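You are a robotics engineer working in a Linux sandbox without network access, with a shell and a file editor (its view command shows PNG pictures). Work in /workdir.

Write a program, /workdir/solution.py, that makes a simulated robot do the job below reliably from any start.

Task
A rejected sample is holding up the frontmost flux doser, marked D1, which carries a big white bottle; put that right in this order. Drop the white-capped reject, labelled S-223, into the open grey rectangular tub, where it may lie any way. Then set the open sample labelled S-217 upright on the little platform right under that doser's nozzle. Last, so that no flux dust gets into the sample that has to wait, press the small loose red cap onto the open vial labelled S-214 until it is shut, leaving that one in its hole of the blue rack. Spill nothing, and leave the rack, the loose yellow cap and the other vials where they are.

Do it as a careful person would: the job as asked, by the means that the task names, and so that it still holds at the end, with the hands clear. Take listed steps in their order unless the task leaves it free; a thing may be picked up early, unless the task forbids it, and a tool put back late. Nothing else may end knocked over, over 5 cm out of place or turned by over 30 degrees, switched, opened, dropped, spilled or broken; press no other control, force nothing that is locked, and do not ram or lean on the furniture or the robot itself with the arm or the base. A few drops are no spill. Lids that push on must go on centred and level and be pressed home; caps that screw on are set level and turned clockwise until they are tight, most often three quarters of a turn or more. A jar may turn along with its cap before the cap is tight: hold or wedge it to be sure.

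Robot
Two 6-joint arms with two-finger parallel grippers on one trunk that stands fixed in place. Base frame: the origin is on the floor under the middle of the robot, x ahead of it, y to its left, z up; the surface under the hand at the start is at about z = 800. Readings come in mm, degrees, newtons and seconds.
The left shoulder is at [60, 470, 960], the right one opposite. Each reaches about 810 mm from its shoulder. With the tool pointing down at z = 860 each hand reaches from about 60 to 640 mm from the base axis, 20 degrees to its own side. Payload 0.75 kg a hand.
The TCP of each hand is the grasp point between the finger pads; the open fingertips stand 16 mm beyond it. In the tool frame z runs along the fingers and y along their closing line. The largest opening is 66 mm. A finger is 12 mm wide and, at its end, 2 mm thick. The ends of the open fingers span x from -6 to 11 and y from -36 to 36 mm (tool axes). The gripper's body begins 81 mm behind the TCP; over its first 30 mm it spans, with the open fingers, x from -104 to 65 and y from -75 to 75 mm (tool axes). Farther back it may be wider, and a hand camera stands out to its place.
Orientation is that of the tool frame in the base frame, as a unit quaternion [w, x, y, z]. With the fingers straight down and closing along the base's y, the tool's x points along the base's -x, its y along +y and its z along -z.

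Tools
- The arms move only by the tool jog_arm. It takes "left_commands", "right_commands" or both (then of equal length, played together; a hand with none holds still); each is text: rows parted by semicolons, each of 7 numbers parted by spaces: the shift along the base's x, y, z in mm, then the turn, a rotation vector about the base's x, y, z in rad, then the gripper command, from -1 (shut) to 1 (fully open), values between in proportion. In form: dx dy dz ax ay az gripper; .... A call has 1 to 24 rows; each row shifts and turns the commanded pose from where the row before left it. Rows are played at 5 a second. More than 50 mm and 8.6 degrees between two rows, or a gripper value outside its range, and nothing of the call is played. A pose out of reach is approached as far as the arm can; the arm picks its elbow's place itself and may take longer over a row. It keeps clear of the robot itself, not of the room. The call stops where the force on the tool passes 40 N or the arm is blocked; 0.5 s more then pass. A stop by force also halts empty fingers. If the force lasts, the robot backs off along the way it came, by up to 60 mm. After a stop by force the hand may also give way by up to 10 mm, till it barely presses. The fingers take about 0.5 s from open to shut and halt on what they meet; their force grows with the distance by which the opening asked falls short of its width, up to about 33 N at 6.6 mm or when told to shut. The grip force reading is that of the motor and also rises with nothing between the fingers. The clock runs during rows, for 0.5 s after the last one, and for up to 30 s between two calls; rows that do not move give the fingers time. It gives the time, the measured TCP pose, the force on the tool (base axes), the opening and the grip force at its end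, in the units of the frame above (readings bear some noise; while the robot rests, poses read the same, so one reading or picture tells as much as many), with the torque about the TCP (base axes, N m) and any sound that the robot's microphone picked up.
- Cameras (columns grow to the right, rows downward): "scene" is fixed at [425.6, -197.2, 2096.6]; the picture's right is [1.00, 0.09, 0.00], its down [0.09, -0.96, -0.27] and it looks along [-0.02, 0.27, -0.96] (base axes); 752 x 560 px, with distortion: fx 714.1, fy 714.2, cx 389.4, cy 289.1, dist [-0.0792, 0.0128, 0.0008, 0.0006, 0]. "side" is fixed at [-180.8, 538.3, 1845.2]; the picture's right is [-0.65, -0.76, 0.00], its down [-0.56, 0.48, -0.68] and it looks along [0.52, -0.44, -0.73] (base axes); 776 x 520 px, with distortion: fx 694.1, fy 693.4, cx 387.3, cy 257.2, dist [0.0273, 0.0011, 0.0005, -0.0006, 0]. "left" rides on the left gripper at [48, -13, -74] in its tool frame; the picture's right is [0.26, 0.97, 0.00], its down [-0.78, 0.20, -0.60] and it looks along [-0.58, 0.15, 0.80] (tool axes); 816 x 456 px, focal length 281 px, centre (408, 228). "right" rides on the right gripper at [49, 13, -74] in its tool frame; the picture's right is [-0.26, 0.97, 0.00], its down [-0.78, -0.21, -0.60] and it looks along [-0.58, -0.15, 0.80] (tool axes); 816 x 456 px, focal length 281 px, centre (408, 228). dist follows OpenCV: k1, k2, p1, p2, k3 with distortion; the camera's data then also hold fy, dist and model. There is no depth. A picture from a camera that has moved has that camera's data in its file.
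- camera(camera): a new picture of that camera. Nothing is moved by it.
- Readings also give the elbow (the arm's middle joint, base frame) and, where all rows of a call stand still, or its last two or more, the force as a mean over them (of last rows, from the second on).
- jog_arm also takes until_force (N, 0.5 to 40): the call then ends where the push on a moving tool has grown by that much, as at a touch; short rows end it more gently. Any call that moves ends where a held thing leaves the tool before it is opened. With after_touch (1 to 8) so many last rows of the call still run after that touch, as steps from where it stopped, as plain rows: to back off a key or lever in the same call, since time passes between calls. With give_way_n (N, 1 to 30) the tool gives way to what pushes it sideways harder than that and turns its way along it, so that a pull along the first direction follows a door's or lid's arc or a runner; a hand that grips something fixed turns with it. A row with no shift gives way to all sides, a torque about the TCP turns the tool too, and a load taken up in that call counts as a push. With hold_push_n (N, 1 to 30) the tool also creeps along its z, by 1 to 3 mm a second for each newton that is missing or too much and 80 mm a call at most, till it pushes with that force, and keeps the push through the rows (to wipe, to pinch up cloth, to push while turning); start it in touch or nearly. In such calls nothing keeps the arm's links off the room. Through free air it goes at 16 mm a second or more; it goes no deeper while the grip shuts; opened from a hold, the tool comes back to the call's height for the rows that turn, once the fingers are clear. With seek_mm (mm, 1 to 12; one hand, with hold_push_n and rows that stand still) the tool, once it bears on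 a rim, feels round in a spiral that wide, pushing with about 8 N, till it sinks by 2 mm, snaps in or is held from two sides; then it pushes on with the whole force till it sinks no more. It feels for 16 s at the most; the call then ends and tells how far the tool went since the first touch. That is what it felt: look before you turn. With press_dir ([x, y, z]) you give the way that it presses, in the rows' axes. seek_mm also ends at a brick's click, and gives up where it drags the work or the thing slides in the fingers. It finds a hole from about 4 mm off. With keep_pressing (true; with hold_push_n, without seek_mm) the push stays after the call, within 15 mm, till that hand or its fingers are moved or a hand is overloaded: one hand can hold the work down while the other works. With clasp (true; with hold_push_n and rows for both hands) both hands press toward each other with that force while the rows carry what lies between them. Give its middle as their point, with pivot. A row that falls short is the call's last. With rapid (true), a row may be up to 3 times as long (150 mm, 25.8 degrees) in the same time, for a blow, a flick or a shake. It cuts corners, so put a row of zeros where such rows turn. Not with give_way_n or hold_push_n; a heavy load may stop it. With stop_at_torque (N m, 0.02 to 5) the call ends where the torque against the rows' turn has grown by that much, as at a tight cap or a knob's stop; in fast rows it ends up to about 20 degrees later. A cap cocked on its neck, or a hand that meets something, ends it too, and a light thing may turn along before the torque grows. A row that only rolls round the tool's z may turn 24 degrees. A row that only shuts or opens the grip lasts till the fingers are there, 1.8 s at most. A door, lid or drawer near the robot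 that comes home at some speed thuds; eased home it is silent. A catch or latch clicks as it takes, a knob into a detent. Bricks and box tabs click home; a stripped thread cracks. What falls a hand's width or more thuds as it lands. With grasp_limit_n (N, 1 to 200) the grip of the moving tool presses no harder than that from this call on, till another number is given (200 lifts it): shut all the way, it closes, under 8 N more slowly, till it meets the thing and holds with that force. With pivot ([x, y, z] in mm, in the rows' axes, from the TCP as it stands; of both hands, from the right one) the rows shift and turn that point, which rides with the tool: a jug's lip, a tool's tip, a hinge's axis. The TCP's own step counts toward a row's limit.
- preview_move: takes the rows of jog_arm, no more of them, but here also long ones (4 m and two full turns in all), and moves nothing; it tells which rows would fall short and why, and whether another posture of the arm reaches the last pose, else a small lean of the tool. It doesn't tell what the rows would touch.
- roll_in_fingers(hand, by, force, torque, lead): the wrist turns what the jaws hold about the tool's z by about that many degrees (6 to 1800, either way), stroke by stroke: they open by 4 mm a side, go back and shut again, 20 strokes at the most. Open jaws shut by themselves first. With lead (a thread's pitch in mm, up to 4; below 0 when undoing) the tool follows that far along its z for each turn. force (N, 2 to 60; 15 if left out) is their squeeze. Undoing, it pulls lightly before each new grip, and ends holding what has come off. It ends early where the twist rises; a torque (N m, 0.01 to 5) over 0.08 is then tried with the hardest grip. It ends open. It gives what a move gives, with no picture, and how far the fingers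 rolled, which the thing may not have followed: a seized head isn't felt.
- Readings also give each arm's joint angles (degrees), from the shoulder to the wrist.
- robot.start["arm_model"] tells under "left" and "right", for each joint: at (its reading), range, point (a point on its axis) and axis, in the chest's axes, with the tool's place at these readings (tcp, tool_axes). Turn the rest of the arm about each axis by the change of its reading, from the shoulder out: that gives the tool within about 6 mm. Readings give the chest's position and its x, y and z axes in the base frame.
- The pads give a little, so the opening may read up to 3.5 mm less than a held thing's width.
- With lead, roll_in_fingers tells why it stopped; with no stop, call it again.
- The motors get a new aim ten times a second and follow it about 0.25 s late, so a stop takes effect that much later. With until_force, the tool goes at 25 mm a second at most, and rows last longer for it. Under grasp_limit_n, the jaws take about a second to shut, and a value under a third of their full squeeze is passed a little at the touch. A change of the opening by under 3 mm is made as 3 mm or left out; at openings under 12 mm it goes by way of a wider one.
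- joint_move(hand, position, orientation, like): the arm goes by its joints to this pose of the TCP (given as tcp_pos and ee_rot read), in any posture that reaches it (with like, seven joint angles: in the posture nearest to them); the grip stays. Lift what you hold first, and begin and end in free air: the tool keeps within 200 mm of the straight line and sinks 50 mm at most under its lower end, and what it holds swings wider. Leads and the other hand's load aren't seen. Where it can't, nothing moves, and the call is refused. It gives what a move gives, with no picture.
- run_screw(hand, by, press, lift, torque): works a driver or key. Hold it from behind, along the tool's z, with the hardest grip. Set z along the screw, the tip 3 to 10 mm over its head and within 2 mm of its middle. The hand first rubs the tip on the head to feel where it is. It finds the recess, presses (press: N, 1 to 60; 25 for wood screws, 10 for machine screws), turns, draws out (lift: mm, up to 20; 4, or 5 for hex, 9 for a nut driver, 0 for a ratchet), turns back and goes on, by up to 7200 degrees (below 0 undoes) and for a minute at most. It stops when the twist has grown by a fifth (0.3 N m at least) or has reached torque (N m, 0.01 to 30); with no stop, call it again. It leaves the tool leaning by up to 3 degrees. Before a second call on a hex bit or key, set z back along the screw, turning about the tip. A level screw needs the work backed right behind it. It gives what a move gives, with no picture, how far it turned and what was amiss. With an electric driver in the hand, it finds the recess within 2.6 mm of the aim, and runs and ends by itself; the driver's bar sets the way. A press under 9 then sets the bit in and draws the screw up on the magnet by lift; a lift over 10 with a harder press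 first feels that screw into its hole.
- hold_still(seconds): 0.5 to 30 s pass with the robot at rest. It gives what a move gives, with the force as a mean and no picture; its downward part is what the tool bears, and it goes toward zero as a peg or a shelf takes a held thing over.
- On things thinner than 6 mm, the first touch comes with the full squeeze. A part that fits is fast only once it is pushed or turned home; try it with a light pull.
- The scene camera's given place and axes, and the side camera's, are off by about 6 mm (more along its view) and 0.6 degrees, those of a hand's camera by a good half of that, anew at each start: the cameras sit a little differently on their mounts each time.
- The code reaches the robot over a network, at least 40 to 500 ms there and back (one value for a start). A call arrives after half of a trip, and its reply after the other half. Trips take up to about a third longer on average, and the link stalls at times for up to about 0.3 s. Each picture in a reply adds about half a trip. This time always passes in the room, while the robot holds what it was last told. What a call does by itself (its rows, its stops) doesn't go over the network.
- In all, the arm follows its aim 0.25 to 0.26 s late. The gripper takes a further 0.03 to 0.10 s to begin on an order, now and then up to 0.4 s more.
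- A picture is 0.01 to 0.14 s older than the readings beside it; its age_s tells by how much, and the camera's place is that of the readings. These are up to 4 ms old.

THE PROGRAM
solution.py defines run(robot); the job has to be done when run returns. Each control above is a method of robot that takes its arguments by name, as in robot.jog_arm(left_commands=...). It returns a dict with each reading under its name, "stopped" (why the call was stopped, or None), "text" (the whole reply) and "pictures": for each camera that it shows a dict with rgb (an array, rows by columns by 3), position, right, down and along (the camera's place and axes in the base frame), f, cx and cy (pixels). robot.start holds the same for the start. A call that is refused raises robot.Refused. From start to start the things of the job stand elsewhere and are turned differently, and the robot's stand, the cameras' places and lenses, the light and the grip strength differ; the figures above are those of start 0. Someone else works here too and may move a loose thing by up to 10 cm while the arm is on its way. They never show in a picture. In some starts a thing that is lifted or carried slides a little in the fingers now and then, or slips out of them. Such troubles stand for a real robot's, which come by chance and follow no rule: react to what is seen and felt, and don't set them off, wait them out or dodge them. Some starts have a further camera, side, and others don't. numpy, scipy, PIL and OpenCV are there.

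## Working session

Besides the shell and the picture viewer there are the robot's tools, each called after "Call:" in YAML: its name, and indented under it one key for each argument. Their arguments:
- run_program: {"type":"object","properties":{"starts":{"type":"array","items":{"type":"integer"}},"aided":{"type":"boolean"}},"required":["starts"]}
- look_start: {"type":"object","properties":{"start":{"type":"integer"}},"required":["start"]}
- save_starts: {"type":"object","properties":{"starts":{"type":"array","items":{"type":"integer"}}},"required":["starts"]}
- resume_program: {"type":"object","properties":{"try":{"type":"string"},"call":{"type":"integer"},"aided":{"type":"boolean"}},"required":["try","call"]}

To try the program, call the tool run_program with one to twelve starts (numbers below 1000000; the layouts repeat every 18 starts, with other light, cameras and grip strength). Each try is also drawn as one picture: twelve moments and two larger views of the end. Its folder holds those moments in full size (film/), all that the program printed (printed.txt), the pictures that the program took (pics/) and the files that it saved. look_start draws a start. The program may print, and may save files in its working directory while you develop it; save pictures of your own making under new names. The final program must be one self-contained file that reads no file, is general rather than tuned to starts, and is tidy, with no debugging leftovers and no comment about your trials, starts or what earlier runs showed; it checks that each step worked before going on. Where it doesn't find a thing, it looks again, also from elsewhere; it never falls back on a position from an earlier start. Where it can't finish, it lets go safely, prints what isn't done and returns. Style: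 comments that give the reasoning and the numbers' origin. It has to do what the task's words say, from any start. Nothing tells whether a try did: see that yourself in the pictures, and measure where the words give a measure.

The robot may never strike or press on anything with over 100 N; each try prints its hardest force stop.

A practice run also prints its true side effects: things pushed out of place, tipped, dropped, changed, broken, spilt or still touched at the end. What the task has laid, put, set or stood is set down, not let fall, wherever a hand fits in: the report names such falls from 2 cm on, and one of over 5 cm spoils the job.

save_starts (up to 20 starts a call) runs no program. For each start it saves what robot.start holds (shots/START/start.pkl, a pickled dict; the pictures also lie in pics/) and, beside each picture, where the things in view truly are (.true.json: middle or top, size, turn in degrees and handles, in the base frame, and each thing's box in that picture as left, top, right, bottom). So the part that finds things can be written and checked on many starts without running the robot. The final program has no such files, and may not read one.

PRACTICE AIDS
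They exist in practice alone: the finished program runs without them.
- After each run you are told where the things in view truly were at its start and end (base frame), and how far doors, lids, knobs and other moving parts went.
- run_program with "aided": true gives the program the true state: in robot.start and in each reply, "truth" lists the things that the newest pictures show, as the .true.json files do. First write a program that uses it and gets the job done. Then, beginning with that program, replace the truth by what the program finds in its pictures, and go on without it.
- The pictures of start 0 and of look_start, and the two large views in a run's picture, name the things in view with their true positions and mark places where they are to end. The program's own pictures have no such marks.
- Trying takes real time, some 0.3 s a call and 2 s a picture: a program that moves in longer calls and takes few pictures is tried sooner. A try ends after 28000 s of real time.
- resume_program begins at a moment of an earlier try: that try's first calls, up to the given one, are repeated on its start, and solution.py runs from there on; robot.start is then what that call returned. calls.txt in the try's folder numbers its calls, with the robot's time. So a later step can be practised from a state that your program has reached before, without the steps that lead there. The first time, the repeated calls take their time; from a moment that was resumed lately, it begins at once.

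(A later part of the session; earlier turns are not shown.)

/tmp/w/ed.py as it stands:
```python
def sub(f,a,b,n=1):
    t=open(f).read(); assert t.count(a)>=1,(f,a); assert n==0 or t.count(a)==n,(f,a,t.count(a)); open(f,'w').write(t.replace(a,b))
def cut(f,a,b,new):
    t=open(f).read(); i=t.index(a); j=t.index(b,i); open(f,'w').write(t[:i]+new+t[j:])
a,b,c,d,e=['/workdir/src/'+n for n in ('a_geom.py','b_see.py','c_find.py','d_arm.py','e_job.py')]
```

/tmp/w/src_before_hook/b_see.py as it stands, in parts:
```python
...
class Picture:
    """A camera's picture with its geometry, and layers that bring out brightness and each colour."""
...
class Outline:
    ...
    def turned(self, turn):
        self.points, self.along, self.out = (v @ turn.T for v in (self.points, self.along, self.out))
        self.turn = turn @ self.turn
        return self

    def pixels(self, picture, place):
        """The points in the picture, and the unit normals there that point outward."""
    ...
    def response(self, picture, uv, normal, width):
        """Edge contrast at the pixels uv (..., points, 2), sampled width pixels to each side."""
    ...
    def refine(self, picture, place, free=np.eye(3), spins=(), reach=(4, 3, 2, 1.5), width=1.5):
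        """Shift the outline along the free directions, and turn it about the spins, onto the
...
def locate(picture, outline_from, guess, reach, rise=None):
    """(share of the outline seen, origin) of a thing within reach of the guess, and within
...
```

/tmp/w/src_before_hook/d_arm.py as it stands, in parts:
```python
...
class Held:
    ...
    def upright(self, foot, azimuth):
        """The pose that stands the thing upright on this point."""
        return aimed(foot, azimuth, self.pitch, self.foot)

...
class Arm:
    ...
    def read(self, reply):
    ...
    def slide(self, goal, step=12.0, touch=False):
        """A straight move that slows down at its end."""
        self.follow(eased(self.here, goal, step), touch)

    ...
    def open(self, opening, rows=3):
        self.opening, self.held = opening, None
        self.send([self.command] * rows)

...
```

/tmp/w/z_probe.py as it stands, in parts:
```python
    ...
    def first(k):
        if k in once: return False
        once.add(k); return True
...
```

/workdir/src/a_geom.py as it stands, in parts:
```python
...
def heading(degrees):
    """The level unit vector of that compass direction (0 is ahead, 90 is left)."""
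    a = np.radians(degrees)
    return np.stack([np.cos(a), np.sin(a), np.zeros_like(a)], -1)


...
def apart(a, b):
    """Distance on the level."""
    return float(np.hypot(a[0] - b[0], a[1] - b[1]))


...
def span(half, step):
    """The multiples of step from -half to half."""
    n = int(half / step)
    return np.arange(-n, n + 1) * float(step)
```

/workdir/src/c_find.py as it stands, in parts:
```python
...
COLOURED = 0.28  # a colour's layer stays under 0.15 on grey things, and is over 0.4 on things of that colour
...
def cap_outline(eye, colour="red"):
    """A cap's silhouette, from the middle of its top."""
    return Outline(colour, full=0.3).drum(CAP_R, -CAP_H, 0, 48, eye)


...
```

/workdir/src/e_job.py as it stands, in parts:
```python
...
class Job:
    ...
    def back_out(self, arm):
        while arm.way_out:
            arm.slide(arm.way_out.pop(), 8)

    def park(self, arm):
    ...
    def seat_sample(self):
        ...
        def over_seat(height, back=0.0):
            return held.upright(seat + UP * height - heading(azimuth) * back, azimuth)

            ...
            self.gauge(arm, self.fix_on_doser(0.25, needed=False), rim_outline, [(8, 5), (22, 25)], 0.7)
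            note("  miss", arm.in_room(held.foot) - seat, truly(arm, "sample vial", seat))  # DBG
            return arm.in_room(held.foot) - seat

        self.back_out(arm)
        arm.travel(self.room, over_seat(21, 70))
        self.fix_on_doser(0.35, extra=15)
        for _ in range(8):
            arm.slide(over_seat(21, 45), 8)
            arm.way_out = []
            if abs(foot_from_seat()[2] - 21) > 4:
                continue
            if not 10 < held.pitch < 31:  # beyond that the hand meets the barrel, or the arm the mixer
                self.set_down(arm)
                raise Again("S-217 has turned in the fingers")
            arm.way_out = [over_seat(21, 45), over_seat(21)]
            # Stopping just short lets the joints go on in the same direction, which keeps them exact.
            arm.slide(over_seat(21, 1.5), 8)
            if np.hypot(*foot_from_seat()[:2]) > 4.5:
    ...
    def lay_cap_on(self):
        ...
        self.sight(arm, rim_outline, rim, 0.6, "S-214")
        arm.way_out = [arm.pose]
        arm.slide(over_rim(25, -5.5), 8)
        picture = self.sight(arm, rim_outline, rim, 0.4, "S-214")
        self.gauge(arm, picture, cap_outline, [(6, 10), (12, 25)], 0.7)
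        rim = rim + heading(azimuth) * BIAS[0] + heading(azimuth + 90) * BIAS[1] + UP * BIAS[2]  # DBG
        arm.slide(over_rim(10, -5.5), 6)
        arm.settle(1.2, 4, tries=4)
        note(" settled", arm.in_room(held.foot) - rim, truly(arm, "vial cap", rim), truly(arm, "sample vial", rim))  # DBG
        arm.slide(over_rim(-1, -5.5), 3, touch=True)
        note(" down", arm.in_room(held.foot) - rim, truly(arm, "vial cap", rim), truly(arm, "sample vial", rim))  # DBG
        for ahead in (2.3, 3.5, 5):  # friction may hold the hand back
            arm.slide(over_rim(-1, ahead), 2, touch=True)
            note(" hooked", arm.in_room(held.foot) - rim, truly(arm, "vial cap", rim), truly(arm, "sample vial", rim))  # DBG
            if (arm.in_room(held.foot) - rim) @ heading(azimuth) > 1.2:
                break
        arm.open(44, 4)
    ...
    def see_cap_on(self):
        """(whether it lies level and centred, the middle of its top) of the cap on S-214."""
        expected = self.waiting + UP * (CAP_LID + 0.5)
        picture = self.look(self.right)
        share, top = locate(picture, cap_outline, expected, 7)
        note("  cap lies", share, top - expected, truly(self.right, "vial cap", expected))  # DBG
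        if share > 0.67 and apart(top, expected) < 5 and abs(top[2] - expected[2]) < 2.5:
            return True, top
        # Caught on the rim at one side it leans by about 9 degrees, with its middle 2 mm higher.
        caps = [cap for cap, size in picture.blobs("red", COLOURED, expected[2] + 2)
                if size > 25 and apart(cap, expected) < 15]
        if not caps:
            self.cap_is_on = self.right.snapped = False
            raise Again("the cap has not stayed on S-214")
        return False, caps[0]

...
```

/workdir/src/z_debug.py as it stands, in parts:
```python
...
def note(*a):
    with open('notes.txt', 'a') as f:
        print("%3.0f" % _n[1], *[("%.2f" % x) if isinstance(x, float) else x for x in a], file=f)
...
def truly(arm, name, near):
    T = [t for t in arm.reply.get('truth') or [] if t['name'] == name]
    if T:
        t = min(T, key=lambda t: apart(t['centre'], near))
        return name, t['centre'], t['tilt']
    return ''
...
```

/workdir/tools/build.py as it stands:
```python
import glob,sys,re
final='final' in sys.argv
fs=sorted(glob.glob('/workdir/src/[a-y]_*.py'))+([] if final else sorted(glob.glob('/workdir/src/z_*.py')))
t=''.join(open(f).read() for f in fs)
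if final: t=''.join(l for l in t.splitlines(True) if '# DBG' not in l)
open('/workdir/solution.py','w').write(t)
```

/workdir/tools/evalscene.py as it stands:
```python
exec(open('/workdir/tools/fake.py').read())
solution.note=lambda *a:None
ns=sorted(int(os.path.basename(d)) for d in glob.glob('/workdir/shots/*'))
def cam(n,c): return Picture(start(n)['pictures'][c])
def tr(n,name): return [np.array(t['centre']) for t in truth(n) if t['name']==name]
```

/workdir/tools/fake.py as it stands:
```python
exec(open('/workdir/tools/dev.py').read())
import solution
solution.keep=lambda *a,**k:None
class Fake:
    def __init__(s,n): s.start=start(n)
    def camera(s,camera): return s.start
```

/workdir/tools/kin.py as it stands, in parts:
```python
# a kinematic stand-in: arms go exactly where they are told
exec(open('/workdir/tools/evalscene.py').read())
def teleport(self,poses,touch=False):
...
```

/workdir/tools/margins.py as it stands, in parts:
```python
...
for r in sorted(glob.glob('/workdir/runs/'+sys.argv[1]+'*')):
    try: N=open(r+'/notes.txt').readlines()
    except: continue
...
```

```bash
cd /tmp/w; cat > tilt.py <<'EOF'
exec(open('/workdir/tools/evalscene.py').read())
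import pickle,glob,sys,re
def load(f):
    d=pickle.load(open(f,'rb')); d['rgb']=cv2.imdecode(d['jpg'],1); d['model']='opencv'
    if d['dist'] is None: del d['dist']
    return Picture(d),d
rows=[]
for r in sorted(glob.glob('/workdir/runs/0[3-6]*')):
    fs=sorted(glob.glob(r+'/k*_see_cap_on.pkl'))
    if not fs: continue
    L=open(r+'/notes.txt').read().splitlines()
    for f in fs:
        k=int(f.split('/k')[-1][:3])
        i=[i for i,l in enumerate(L) if re.search(r'picture %d see_cap_on'%k,l)]
        if not i: continue
        line=L[i[0]+1]
        m=re.search(r'cap lies (\S+) \[([^\]]*)\](.*)',line)
        if not m: continue
        snapped=any('heard' in l and 'snap' in l for l in L[:i[0]])
        rows.append((f,float(m.group(1)),np.array(m.group(2).split(),float),snapped,m.group(3)))
pickle.dump(rows,open('tilt_rows.pkl','wb'))
print(len(rows),sum(r[3] for r in rows), sum('vial cap' in r[4] for r in rows))
for r in rows:
    if not r[3] and (r[1]<0.78 or abs(r[2][2])>1.9 or ('vial cap' in r[4] and float(r[4].split(',')[-1].strip(' )'))>3)): print(r[0][14:].replace('_see_cap_on.pkl',''),r[1],r[2],r[4].split('],')[-1])
EOF
python3 tilt.py; sed -n 1,60p /workdir/src/b_see.py
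```

```text
217 82 83
031_start12603/k061 0.58 [ 6.2  7.2 -4.4]  11)
031_start12603/k065 0.52 [-2.4 -2.2  1.6]  12)
032_start14409/k036 0.77 [-2.9 -2.4  5. ]  9)
032_start14409/k040 0.71 [-3.4 -0.7  4.2]  9)
032_start14409/k044 0.81 [-2.8 -0.5  3.9]  9)
034_start18003/k029 0.75 [-5.5 -1.   5.8]  11)
034_start18003/k033 0.57 [0.3 0.9 2.1]  9)
035_start105826/k025 0.65 [-2.4  0.4  4.4]  
037_start202019/k024 0.79 [-3.  -2.   3.7]  
037_start206041/k025 0.79 [-3.4 -2.4  5.1]  
042_start320010/k024 0.71 [-3.2 -2.5  4.5]  
048_start333003/k030 0.57 [-2.1 -0.4  3.8]  
048_start341011/k032 0.77 [-3.  -0.6  5.2]  
055_start330000/k035 0.52 [ 7.4  6.2 -3.4]  10)
056_start313005/k064 0.65 [-0.9  2.1  3.6]  9)
056_start320010/k023 0.81 [-3.6  0.7  5.2]  9)
056_start331001/k079 0.96 [ 3.2 -0.6  2. ]  0)
056_start331001/k091 0.98 [1.  0.7 2.1]  0)
056_start333003/k025 0.73 [-0.  -2.3  4.5]  9)
056_start333003/k073 0.9 [1.2 0.  2.2]  0)
063_start2005/k032 0.85 [ 1.3 -0.   2.5]  
063_start2005/k044 0.92 [0.6 1.8 2.5]  


# ---------------------------------------------------------------------------
# Pictures, and outlines that are fitted to them
# ---------------------------------------------------------------------------
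class Picture:
    """A camera's picture with its geometry, and layers that bring out brightness and each colour."""

    def __init__(self, data):
        self.rgb = np.asarray(data["rgb"])
        self.pos = np.array(data["position"], float)
        u, _, v = np.linalg.svd(np.c_[data["right"], data["down"], data["along"]])
        self.axes = u @ v
        self.focal = np.array([data["f"], data.get("fy", data["f"])], float)
        self.centre = np.array([data["cx"], data["cy"]], float)
        self.dist = np.array(data.get("dist", np.zeros(5)), float)
        soft = cv2.GaussianBlur(self.rgb.astype(np.float32), (0, 0), 0.7)
        r, g, b = np.moveaxis(soft, 2, 0)
        # Logarithms and ratios do not change with the exposure. The added
        # constants keep the grain of nearly black parts from looking like edges.
        self.layers = {
            "grey": np.log(soft.mean(2) + 25),
            "white": np.log((soft.min(2) + 25) / (np.median(soft) + 25)),
            "red": (r - np.maximum(g, b)) / (r + 30),
            "green": (g - np.maximum(r, b)) / (g + 30),
            "blue": (b - np.maximum(r, g)) / (b + 30),
            "yellow": (np.minimum(r, g) - b) / (np.maximum(r, g) + 30),
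        }

    def project(self, points):
        """The pixels at which these points show. The distortion is OpenCV's, and only holds near the picture."""
        c = (np.asarray(points) - self.pos) @ self.axes
        xy = c[..., :2] / np.maximum(c[..., 2:], 1.0)
        if self.dist.any():
            k1, k2, p1, p2, k3 = self.dist
            x, y = np.clip(xy[..., 0], -1.2, 1.2), np.clip(xy[..., 1], -1.2, 1.2)
            rr = x * x + y * y
            k = 1 + rr * (k1 + rr * (k2 + rr * k3))
            xy = np.stack([x * k + 2 * p1 * x * y + p2 * (rr + 2 * x * x),
                           y * k + 2 * p2 * x * y + p1 * (rr + 2 * y * y)], -1)
        return xy * self.focal + self.centre

    def rays(self, pixels):
        xy = (np.asarray(pixels, float).reshape(-1, 1, 2) - self.centre) / self.focal
        xy = cv2.undistortPoints(xy, np.eye(3), self.dist)[:, 0]
        return np.c_[xy, np.ones(len(xy))] @ self.axes.T

    def on_plane(self, pixels, z):
        rays = self.rays(pixels)
        return self.pos + rays * ((z - self.pos[2]) / np.minimum(rays[:, 2:], -1e-3))

    def mm_per_pixel(self, point):
        return float(np.linalg.norm(point - self.pos) / self.focal[0])

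    def sample(self, layer, pixels):
        """Values of a layer at these pixels; NaN outside the picture."""
        flat = np.asarray(pixels, np.float32).reshape(-1, 2)
        n = len(flat)
        flat = np.pad(flat, ((0, -n % 1024), (0, 0))).reshape(-1, 1024, 2)  # remap limits a side's length
        out = cv2.remap(self.layers[layer], flat, None, cv2.INTER_LINEAR, borderValue=np.nan)
```

```bash
cd /tmp/w; cat > tilt2.py <<'EOF'
exec(open('/workdir/tools/evalscene.py').read())
import pickle,glob,sys,re
cv2.setNumThreads(1)
def load(f):
    d=pickle.load(open(f,'rb')); d['rgb']=cv2.imdecode(d['jpg'],1)
    return Picture(d),d
rows=pickle.load(open('tilt_rows.pkl','rb'))
out=[]
for f,share,dv,snapped,tr in rows:
    p,d=load(f)
    blobs=[c for c,s in p.blobs('red',COLOURED,869) if 25<s<60]
    if not blobs: print('none',f); continue
    g=min(blobs,key=lambda c:apart(c,d['tcp']))
    s0,top=locate(p,cap_outline,g,7)
    best=None
    for tx,ty in [(0,0)]+[(9*np.cos(a),9*np.sin(a)) for a in np.radians(np.arange(0,360,60))]:
        turn=Rotation.from_rotvec([tx,ty,0],degrees=True).as_matrix(); place=top.copy()
        for _ in range(3):
            o=cap_outline(turn.T@(p.pos-place)).turned(turn)
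            s,place=o.refine(p,place,spins=np.eye(3)[:2]); turn=o.turn
        # residual-based quality
        uv,normal=o.pixels(p,place); offs=span(2,0.1)
        val=o.response(p,uv+offs[:,None,None]*normal,normal,1.5); e=offs[val.argmax(0)]
        q=np.mean(np.minimum(np.abs(e),1.2))
        if best is None or q<best[0]: best=(q,s,turn[:,2].copy(),place)
        if (tx,ty)==(0,0): first=(q,s,turn[:,2].copy(),place)
    az=d['pose'][3]
    comp=lambda ax:np.degrees(np.arcsin([ax@heading(az),ax@heading(az+90)]))
    tt=float(tr.split(',')[-1].strip(' )')) if 'vial cap' in tr else -1
    out.append((f[14:].replace('_see_cap_on.pkl',''),share,dv[2],snapped,tt,s0,first[1],*comp(first[2]),best[1],*comp(best[2])))
pickle.dump(out,open('tilt_out.pkl','wb'))
ask=lambda o:o[4]>3 or (o[4]<0 and not o[3] and o[2]>3.3)
A=np.array([o[1:] for o in out if not ask(o)],float)
print('level',len(A)); print(np.round(np.percentile(A,[0,2,10,50,90,98,100],axis=0),2))
for o in out:
    if ask(o) or np.hypot(o[7],o[8])>4.5: print('ASK' if ask(o) else 'lvl',o[0],np.round(np.array(o[1:],float),2).tolist())
EOF
time python3 tilt2.py
```

```text
level 200
[[ 0.7 -2.1  0.  -1.   0.8  0.8 -1.  -3.6  0.8 -1.  -3.1]
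 [ 0.8 -1.5  0.  -1.   0.8  0.8 -0.7 -2.4  0.8 -0.5 -2.3]
 [ 0.9 -0.9  0.  -1.   0.9  0.8 -0.1 -2.   0.8 -0.2 -2. ]
 [ 0.9  0.3  0.  -1.   0.9  0.9  0.7 -0.9  0.9  0.6 -0.9]
 [ 1.   1.4  1.   0.   1.   1.   2.2  0.5  1.   2.3  0.5]
 [ 1.   2.   1.   0.   1.   1.   3.3  1.4  1.   3.3  1.4]
 [ 1.   2.5  1.   0.   1.   1.   4.   3.2  1.   3.8  3.3]]
ASK 031_start12603/k061 [0.58, -4.4, 0.0, 11.0, 0.5, 0.77, 9.43, -5.97, 0.77, 9.02, -5.87]
ASK 031_start12603/k065 [0.52, 1.6, 0.0, 12.0, 0.6, 0.98, -6.76, -10.05, 0.96, -6.84, -9.78]
ASK 032_start14409/k036 [0.77, 5.0, 0.0, 9.0, 0.77, 0.9, -5.2, 0.2, 0.88, -5.34, 0.48]
ASK 032_start14409/k040 [0.71, 4.2, 0.0, 9.0, 0.73, 0.94, -5.26, 5.96, 0.94, -5.13, 6.55]
ASK 032_start14409/k044 [0.81, 3.9, 0.0, 9.0, 0.83, 0.9, -4.39, 6.39, 0.9, -4.67, 6.5]
ASK 034_start18003/k029 [0.75, 5.8, 0.0, 11.0, 0.71, 0.9, -5.2, 4.59, 0.96, -5.0, 4.37]
ASK 034_start18003/k033 [0.57, 2.1, 0.0, 9.0, 0.59, 0.85, 9.94, -2.94, 0.83, 9.89, -2.86]
ASK 035_start105826/k025 [0.65, 4.4, 0.0, -1.0, 0.69, 0.9, -0.85, 6.67, 0.88, -0.87, 6.67]
ASK 037_start202019/k024 [0.79, 3.7, 0.0, -1.0, 0.79, 0.92, -6.78, 0.98, 0.94, -6.71, 1.06]
ASK 037_start206041/k025 [0.79, 5.1, 0.0, -1.0, 0.79, 0.96, -5.5, -0.98, 0.98, -5.39, -1.33]
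lvl 037_start206041/k030 [0.79, -0.3, 1.0, -1.0, 0.83, 0.88, 3.29, -3.57, 0.92, 3.81, -2.1]
ASK 042_start320010/k024 [0.71, 4.5, 0.0, -1.0, 0.75, 0.88, -4.6, 1.21, 0.88, -4.87, 1.21]
ASK 048_start333003/k030 [0.57, 3.8, 0.0, -1.0, 0.72, 0.94, 10.35, -2.19, 0.94, 10.56, -2.3]
ASK 048_start341011/k032 [0.77, 5.2, 0.0, -1.0, 0.79, 0.92, -4.35, 4.35, 0.96, -4.17, 4.0]
ASK 055_start330000/k035 [0.52, -3.4, 0.0, 10.0, 0.73, 0.77, 12.18, -5.05, 0.83, 11.97, -4.61]
ASK 056_start313005/k064 [0.65, 3.6, 0.0, 9.0, 0.69, 0.9, -0.7, 7.44, 0.9, -0.95, 7.04]
ASK 056_start320010/k023 [0.81, 5.2, 0.0, 9.0, 0.81, 0.94, -2.98, 2.15, 0.92, -2.91, 3.14]
ASK 056_start333003/k025 [0.73, 4.5, 0.0, 9.0, 0.75, 0.9, -5.9, -4.38, 1.0, -5.35, -7.02]
real	0m42.337s
user	0m34.322s
sys	0m0.169s
```

```bash
cd /tmp/w; python3 - <<'EOF'
import pickle,numpy as np
out=pickle.load(open('tilt_out.pkl','rb'))
ask=lambda o:o[4]>3 or (o[4]<0 and not o[3] and o[2]>3.3)
for w in (0.4,0.5,0.7):
    sc=lambda o:abs(o[2])+w*np.hypot(o[7],o[8])
    L=sorted(sc(o) for o in out if not ask(o) and not o[3]); A=sorted(sc(o) for o in out if ask(o))
    print(w,np.round(L[-6:],1),np.round(A[:6],1))
EOF
cat > p5.py <<'EOF'
exec(open('/tmp/w/ed.py').read())
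s=open(b).read()
s=s.rstrip('\n')+'''


def lean_of(picture, outline_from, place):
    """By how many degrees a thing leans that was located at this place as if it were upright."""
    turn = np.eye(3)
    for _ in range(3):
        outline = outline_from(turn.T @ (picture.pos - place)).turned(turn)
        place = outline.refine(picture, place, spins=np.eye(3)[:2])[1]
        turn = outline.turn
    return float(np.degrees(np.arccos(min(turn[2, 2], 1))))
'''
open(b,'w').write(s)
sub(e,'''        note("  cap lies", share, top - expected, truly(self.right, "vial cap", expected))  # DBG
        if share > 0.67 and apart(top, expected) < 5 and abs(top[2] - expected[2]) < 2.5:
            return True, top
        # Caught on the rim at one side it leans by about 9 degrees, with its middle 2 mm higher.
        caps =''','''        # Caught on the rim at one side it leans by about 9 degrees, and its outline seems 4.5 mm higher.
        # Either measure may be off by half of that, so their mean decides.
        askew = (lean_of(picture, cap_outline, top) / 9 + abs(top[2] - expected[2]) / 4.5) / 2
        note("  cap lies", share, top - expected, truly(self.right, "vial cap", expected), "askew", float(askew))  # DBG
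        if share > 0.6 and apart(top, expected) < 5 and askew < 0.58:
            return True, top
        caps =''')
EOF
python3 p5.py
```

```text
0.4 [2.6 2.6 2.8 2.9 3.  3.2] [6.2 6.4 6.4 6.4 6.6 6.7]
0.5 [2.8 2.8 3.  3.1 3.2 3.3] [6.9 7.  7.1 7.3 7.3 7.6]
0.7 [3.3 3.4 3.5 3.7 3.7 3.8] [7.8 7.8 8.5 8.6 8.8 9. ]
```

```bash
cd /workdir; sed -n 84,135p runs/063_start3/notes.txt | grep -vE "turn|picture|fix \[|fingers" | cut -c1-170
```

```text
 95   gauge 0.82 top [ 0.4  0.1 -1.8] lean 0.87
 95     held [-16.    0.5  -4.1] 24.80
 95   miss [-45.  -14.   19.8] 
 98     follow left [ 702.7  193.7 1061.8   17.6   24.8] err [-1.4  1.9 -1.1] F [-27.9  18.1  -6.7] gap 28.80
 98   sight D1 0.54 [ 1.  -0.1 -0.4] reach 9
 98   gauge 0.84 top [ 1.1 -0.3 -1.1] lean 0.59
 98     held [-15.8   0.5  -4.2] 24.63
 98   miss [-4.4  1.3 20.1] 
100 stopped stopped in row 5 (left hand): the force on the tool passed its limit at 40 N (the readings are from after the stop); the commanded pose is now the measured on
100     follow left [ 661.5  180.6 1061.9   17.6   24.6] err [34.  14.8  8.6] F [12.  -8.   3.2] gap 28.80
100 AGAIN stopped in row 5 (left hand): the force on the tool passed its limit at 40 N (the readings are from after the stop); the commanded pose is now the measured one 
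100 doser plan 26.38 [ 703.   194.2 1043.    17.6   24.6]
104     follow left [ 704.2  194.1 1061.8   17.6   24.8] err [ 1.1  0.4 -2. ] F [-29.5  19.   -6.6] gap 28.80
106     follow left [ 661.3  180.5 1061.8   17.6   24.8] err [-0.2  1.9  2.9] F [ 26.3 -17.5   2.6] gap 28.80
110     follow left [ 637.6  173.  1061.9   17.6   24.6] err [2.1 0.2 1.3] F [-20.1  16.4  -4. ] gap 28.80
110   sight D1 0.72 [-1.4 -0.1  0.5] reach 21
112     follow left [ 661.5  180.6 1061.9   17.6   24.6] err [ 0.4 -1.3  0.9] F [-22.5  15.5  -5.1] gap 28.80
112   sight D1 0.77 [ 0.5  0.2 -0.2] reach 8
112   gauge 0.83 top [-0.3 -0.3  0.9] lean 4.82
112     held [-15.9   0.1  -3.5] 19.80
112   miss [-47.1 -16.8  22. ] 
115     follow left [ 703.5  194.3 1061.9   17.6   19.8] err [ 1.  -1.2  1.2] F [-16.2   8.7  -1.6] gap 28.80
115   sight D1 0.58 [ 1.1  0.  -0.3] reach 8
115   gauge 0.81 top [ 0.  -0.1 -0.1] lean -0.02
115     held [-15.9   0.1  -3.6] 19.81
115   miss [-1.6 -1.6 22.6] 
119     follow left [ 704.9  194.8 1036.8   17.6   19.8] err [0.4 0.4 4.8] F [-1.4  1.2  6. ] gap 28.80
119   sight D1 0.64 [ 0.4  0.1 -0.2] reach 7
119   gauge 0.84 top [-0.8  0.3  1.3] lean 0.20
119     held [-15.8   0.1  -3.3] 19.75
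119   miss [0.3 0.4 0.8] 
125     follow left [ 652.5  178.6 1046.4   17.7   19.7] err [ 0.3 -1.4  1.6] F [ 22.4 -16.4  -0.5] gap 49.70
125   sight D1 0.94 [-1.3  0.   0.2] reach 9
```

```bash
cd /tmp/w; cat > p6.py <<'EOF'
exec(open('/tmp/w/ed.py').read())
sub(e,'''            arm.slide(arm.way_out.pop(), 8)
''','''            arm.slide(arm.way_out[-1], 8)
            del arm.way_out[-1]  # only now, so that no corner is cut after a stop
''')
sub(e,'''            arm.slide(over_seat(21, 45), 8)
            arm.way_out = []
''','''            arm.way_out = [over_seat(21, 45)]
            self.back_out(arm)
''')
EOF
python3 p6.py; cd /workdir; python3 tools/build.py; grep -n "way_out" src/*.py | cut -c1-140
```

```text
src/d_arm.py:208:        self.way_out = []  # poses that lead back into free air, the first one last
src/e_job.py:30:                arm.way_out = [shifted(arm.here, heading(bearing(arm.link.shoulder - arm.tcp)) * (60 - free))]
src/e_job.py:42:        while arm.way_out:
src/e_job.py:43:            arm.slide(arm.way_out[-1], 8)
src/e_job.py:44:            del arm.way_out[-1]  # only now, so that no corner is cut after a stop
src/e_job.py:220:        arm.way_out = [above]
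src/e_job.py:246:        arm.way_out = [above]
src/e_job.py:302:        arm.way_out = [outside]
src/e_job.py:309:        arm.way_out = [shifted(outside, UP * 19), shifted(grasp, UP * 19)]
src/e_job.py:321:        arm.way_out = [shifted(arm.here, UP * rest - heading(azimuth) * 50)]
src/e_job.py:352:        arm.way_out = [view]
src/e_job.py:383:        arm.way_out = [above]
src/e_job.py:453:            arm.way_out = [over_seat(21, 45)]
src/e_job.py:460:            arm.way_out = [over_seat(21, 45), over_seat(21)]
src/e_job.py:475:        arm.way_out = [shifted(arm.here, UP * 4 - heading(azimuth) * 55)]
src/e_job.py:513:        arm.way_out = [view]
src/e_job.py:579:        arm.way_out = [arm.pose]
src/e_job.py:636:            arm.way_out = [over(rim + UP * 55)]
```

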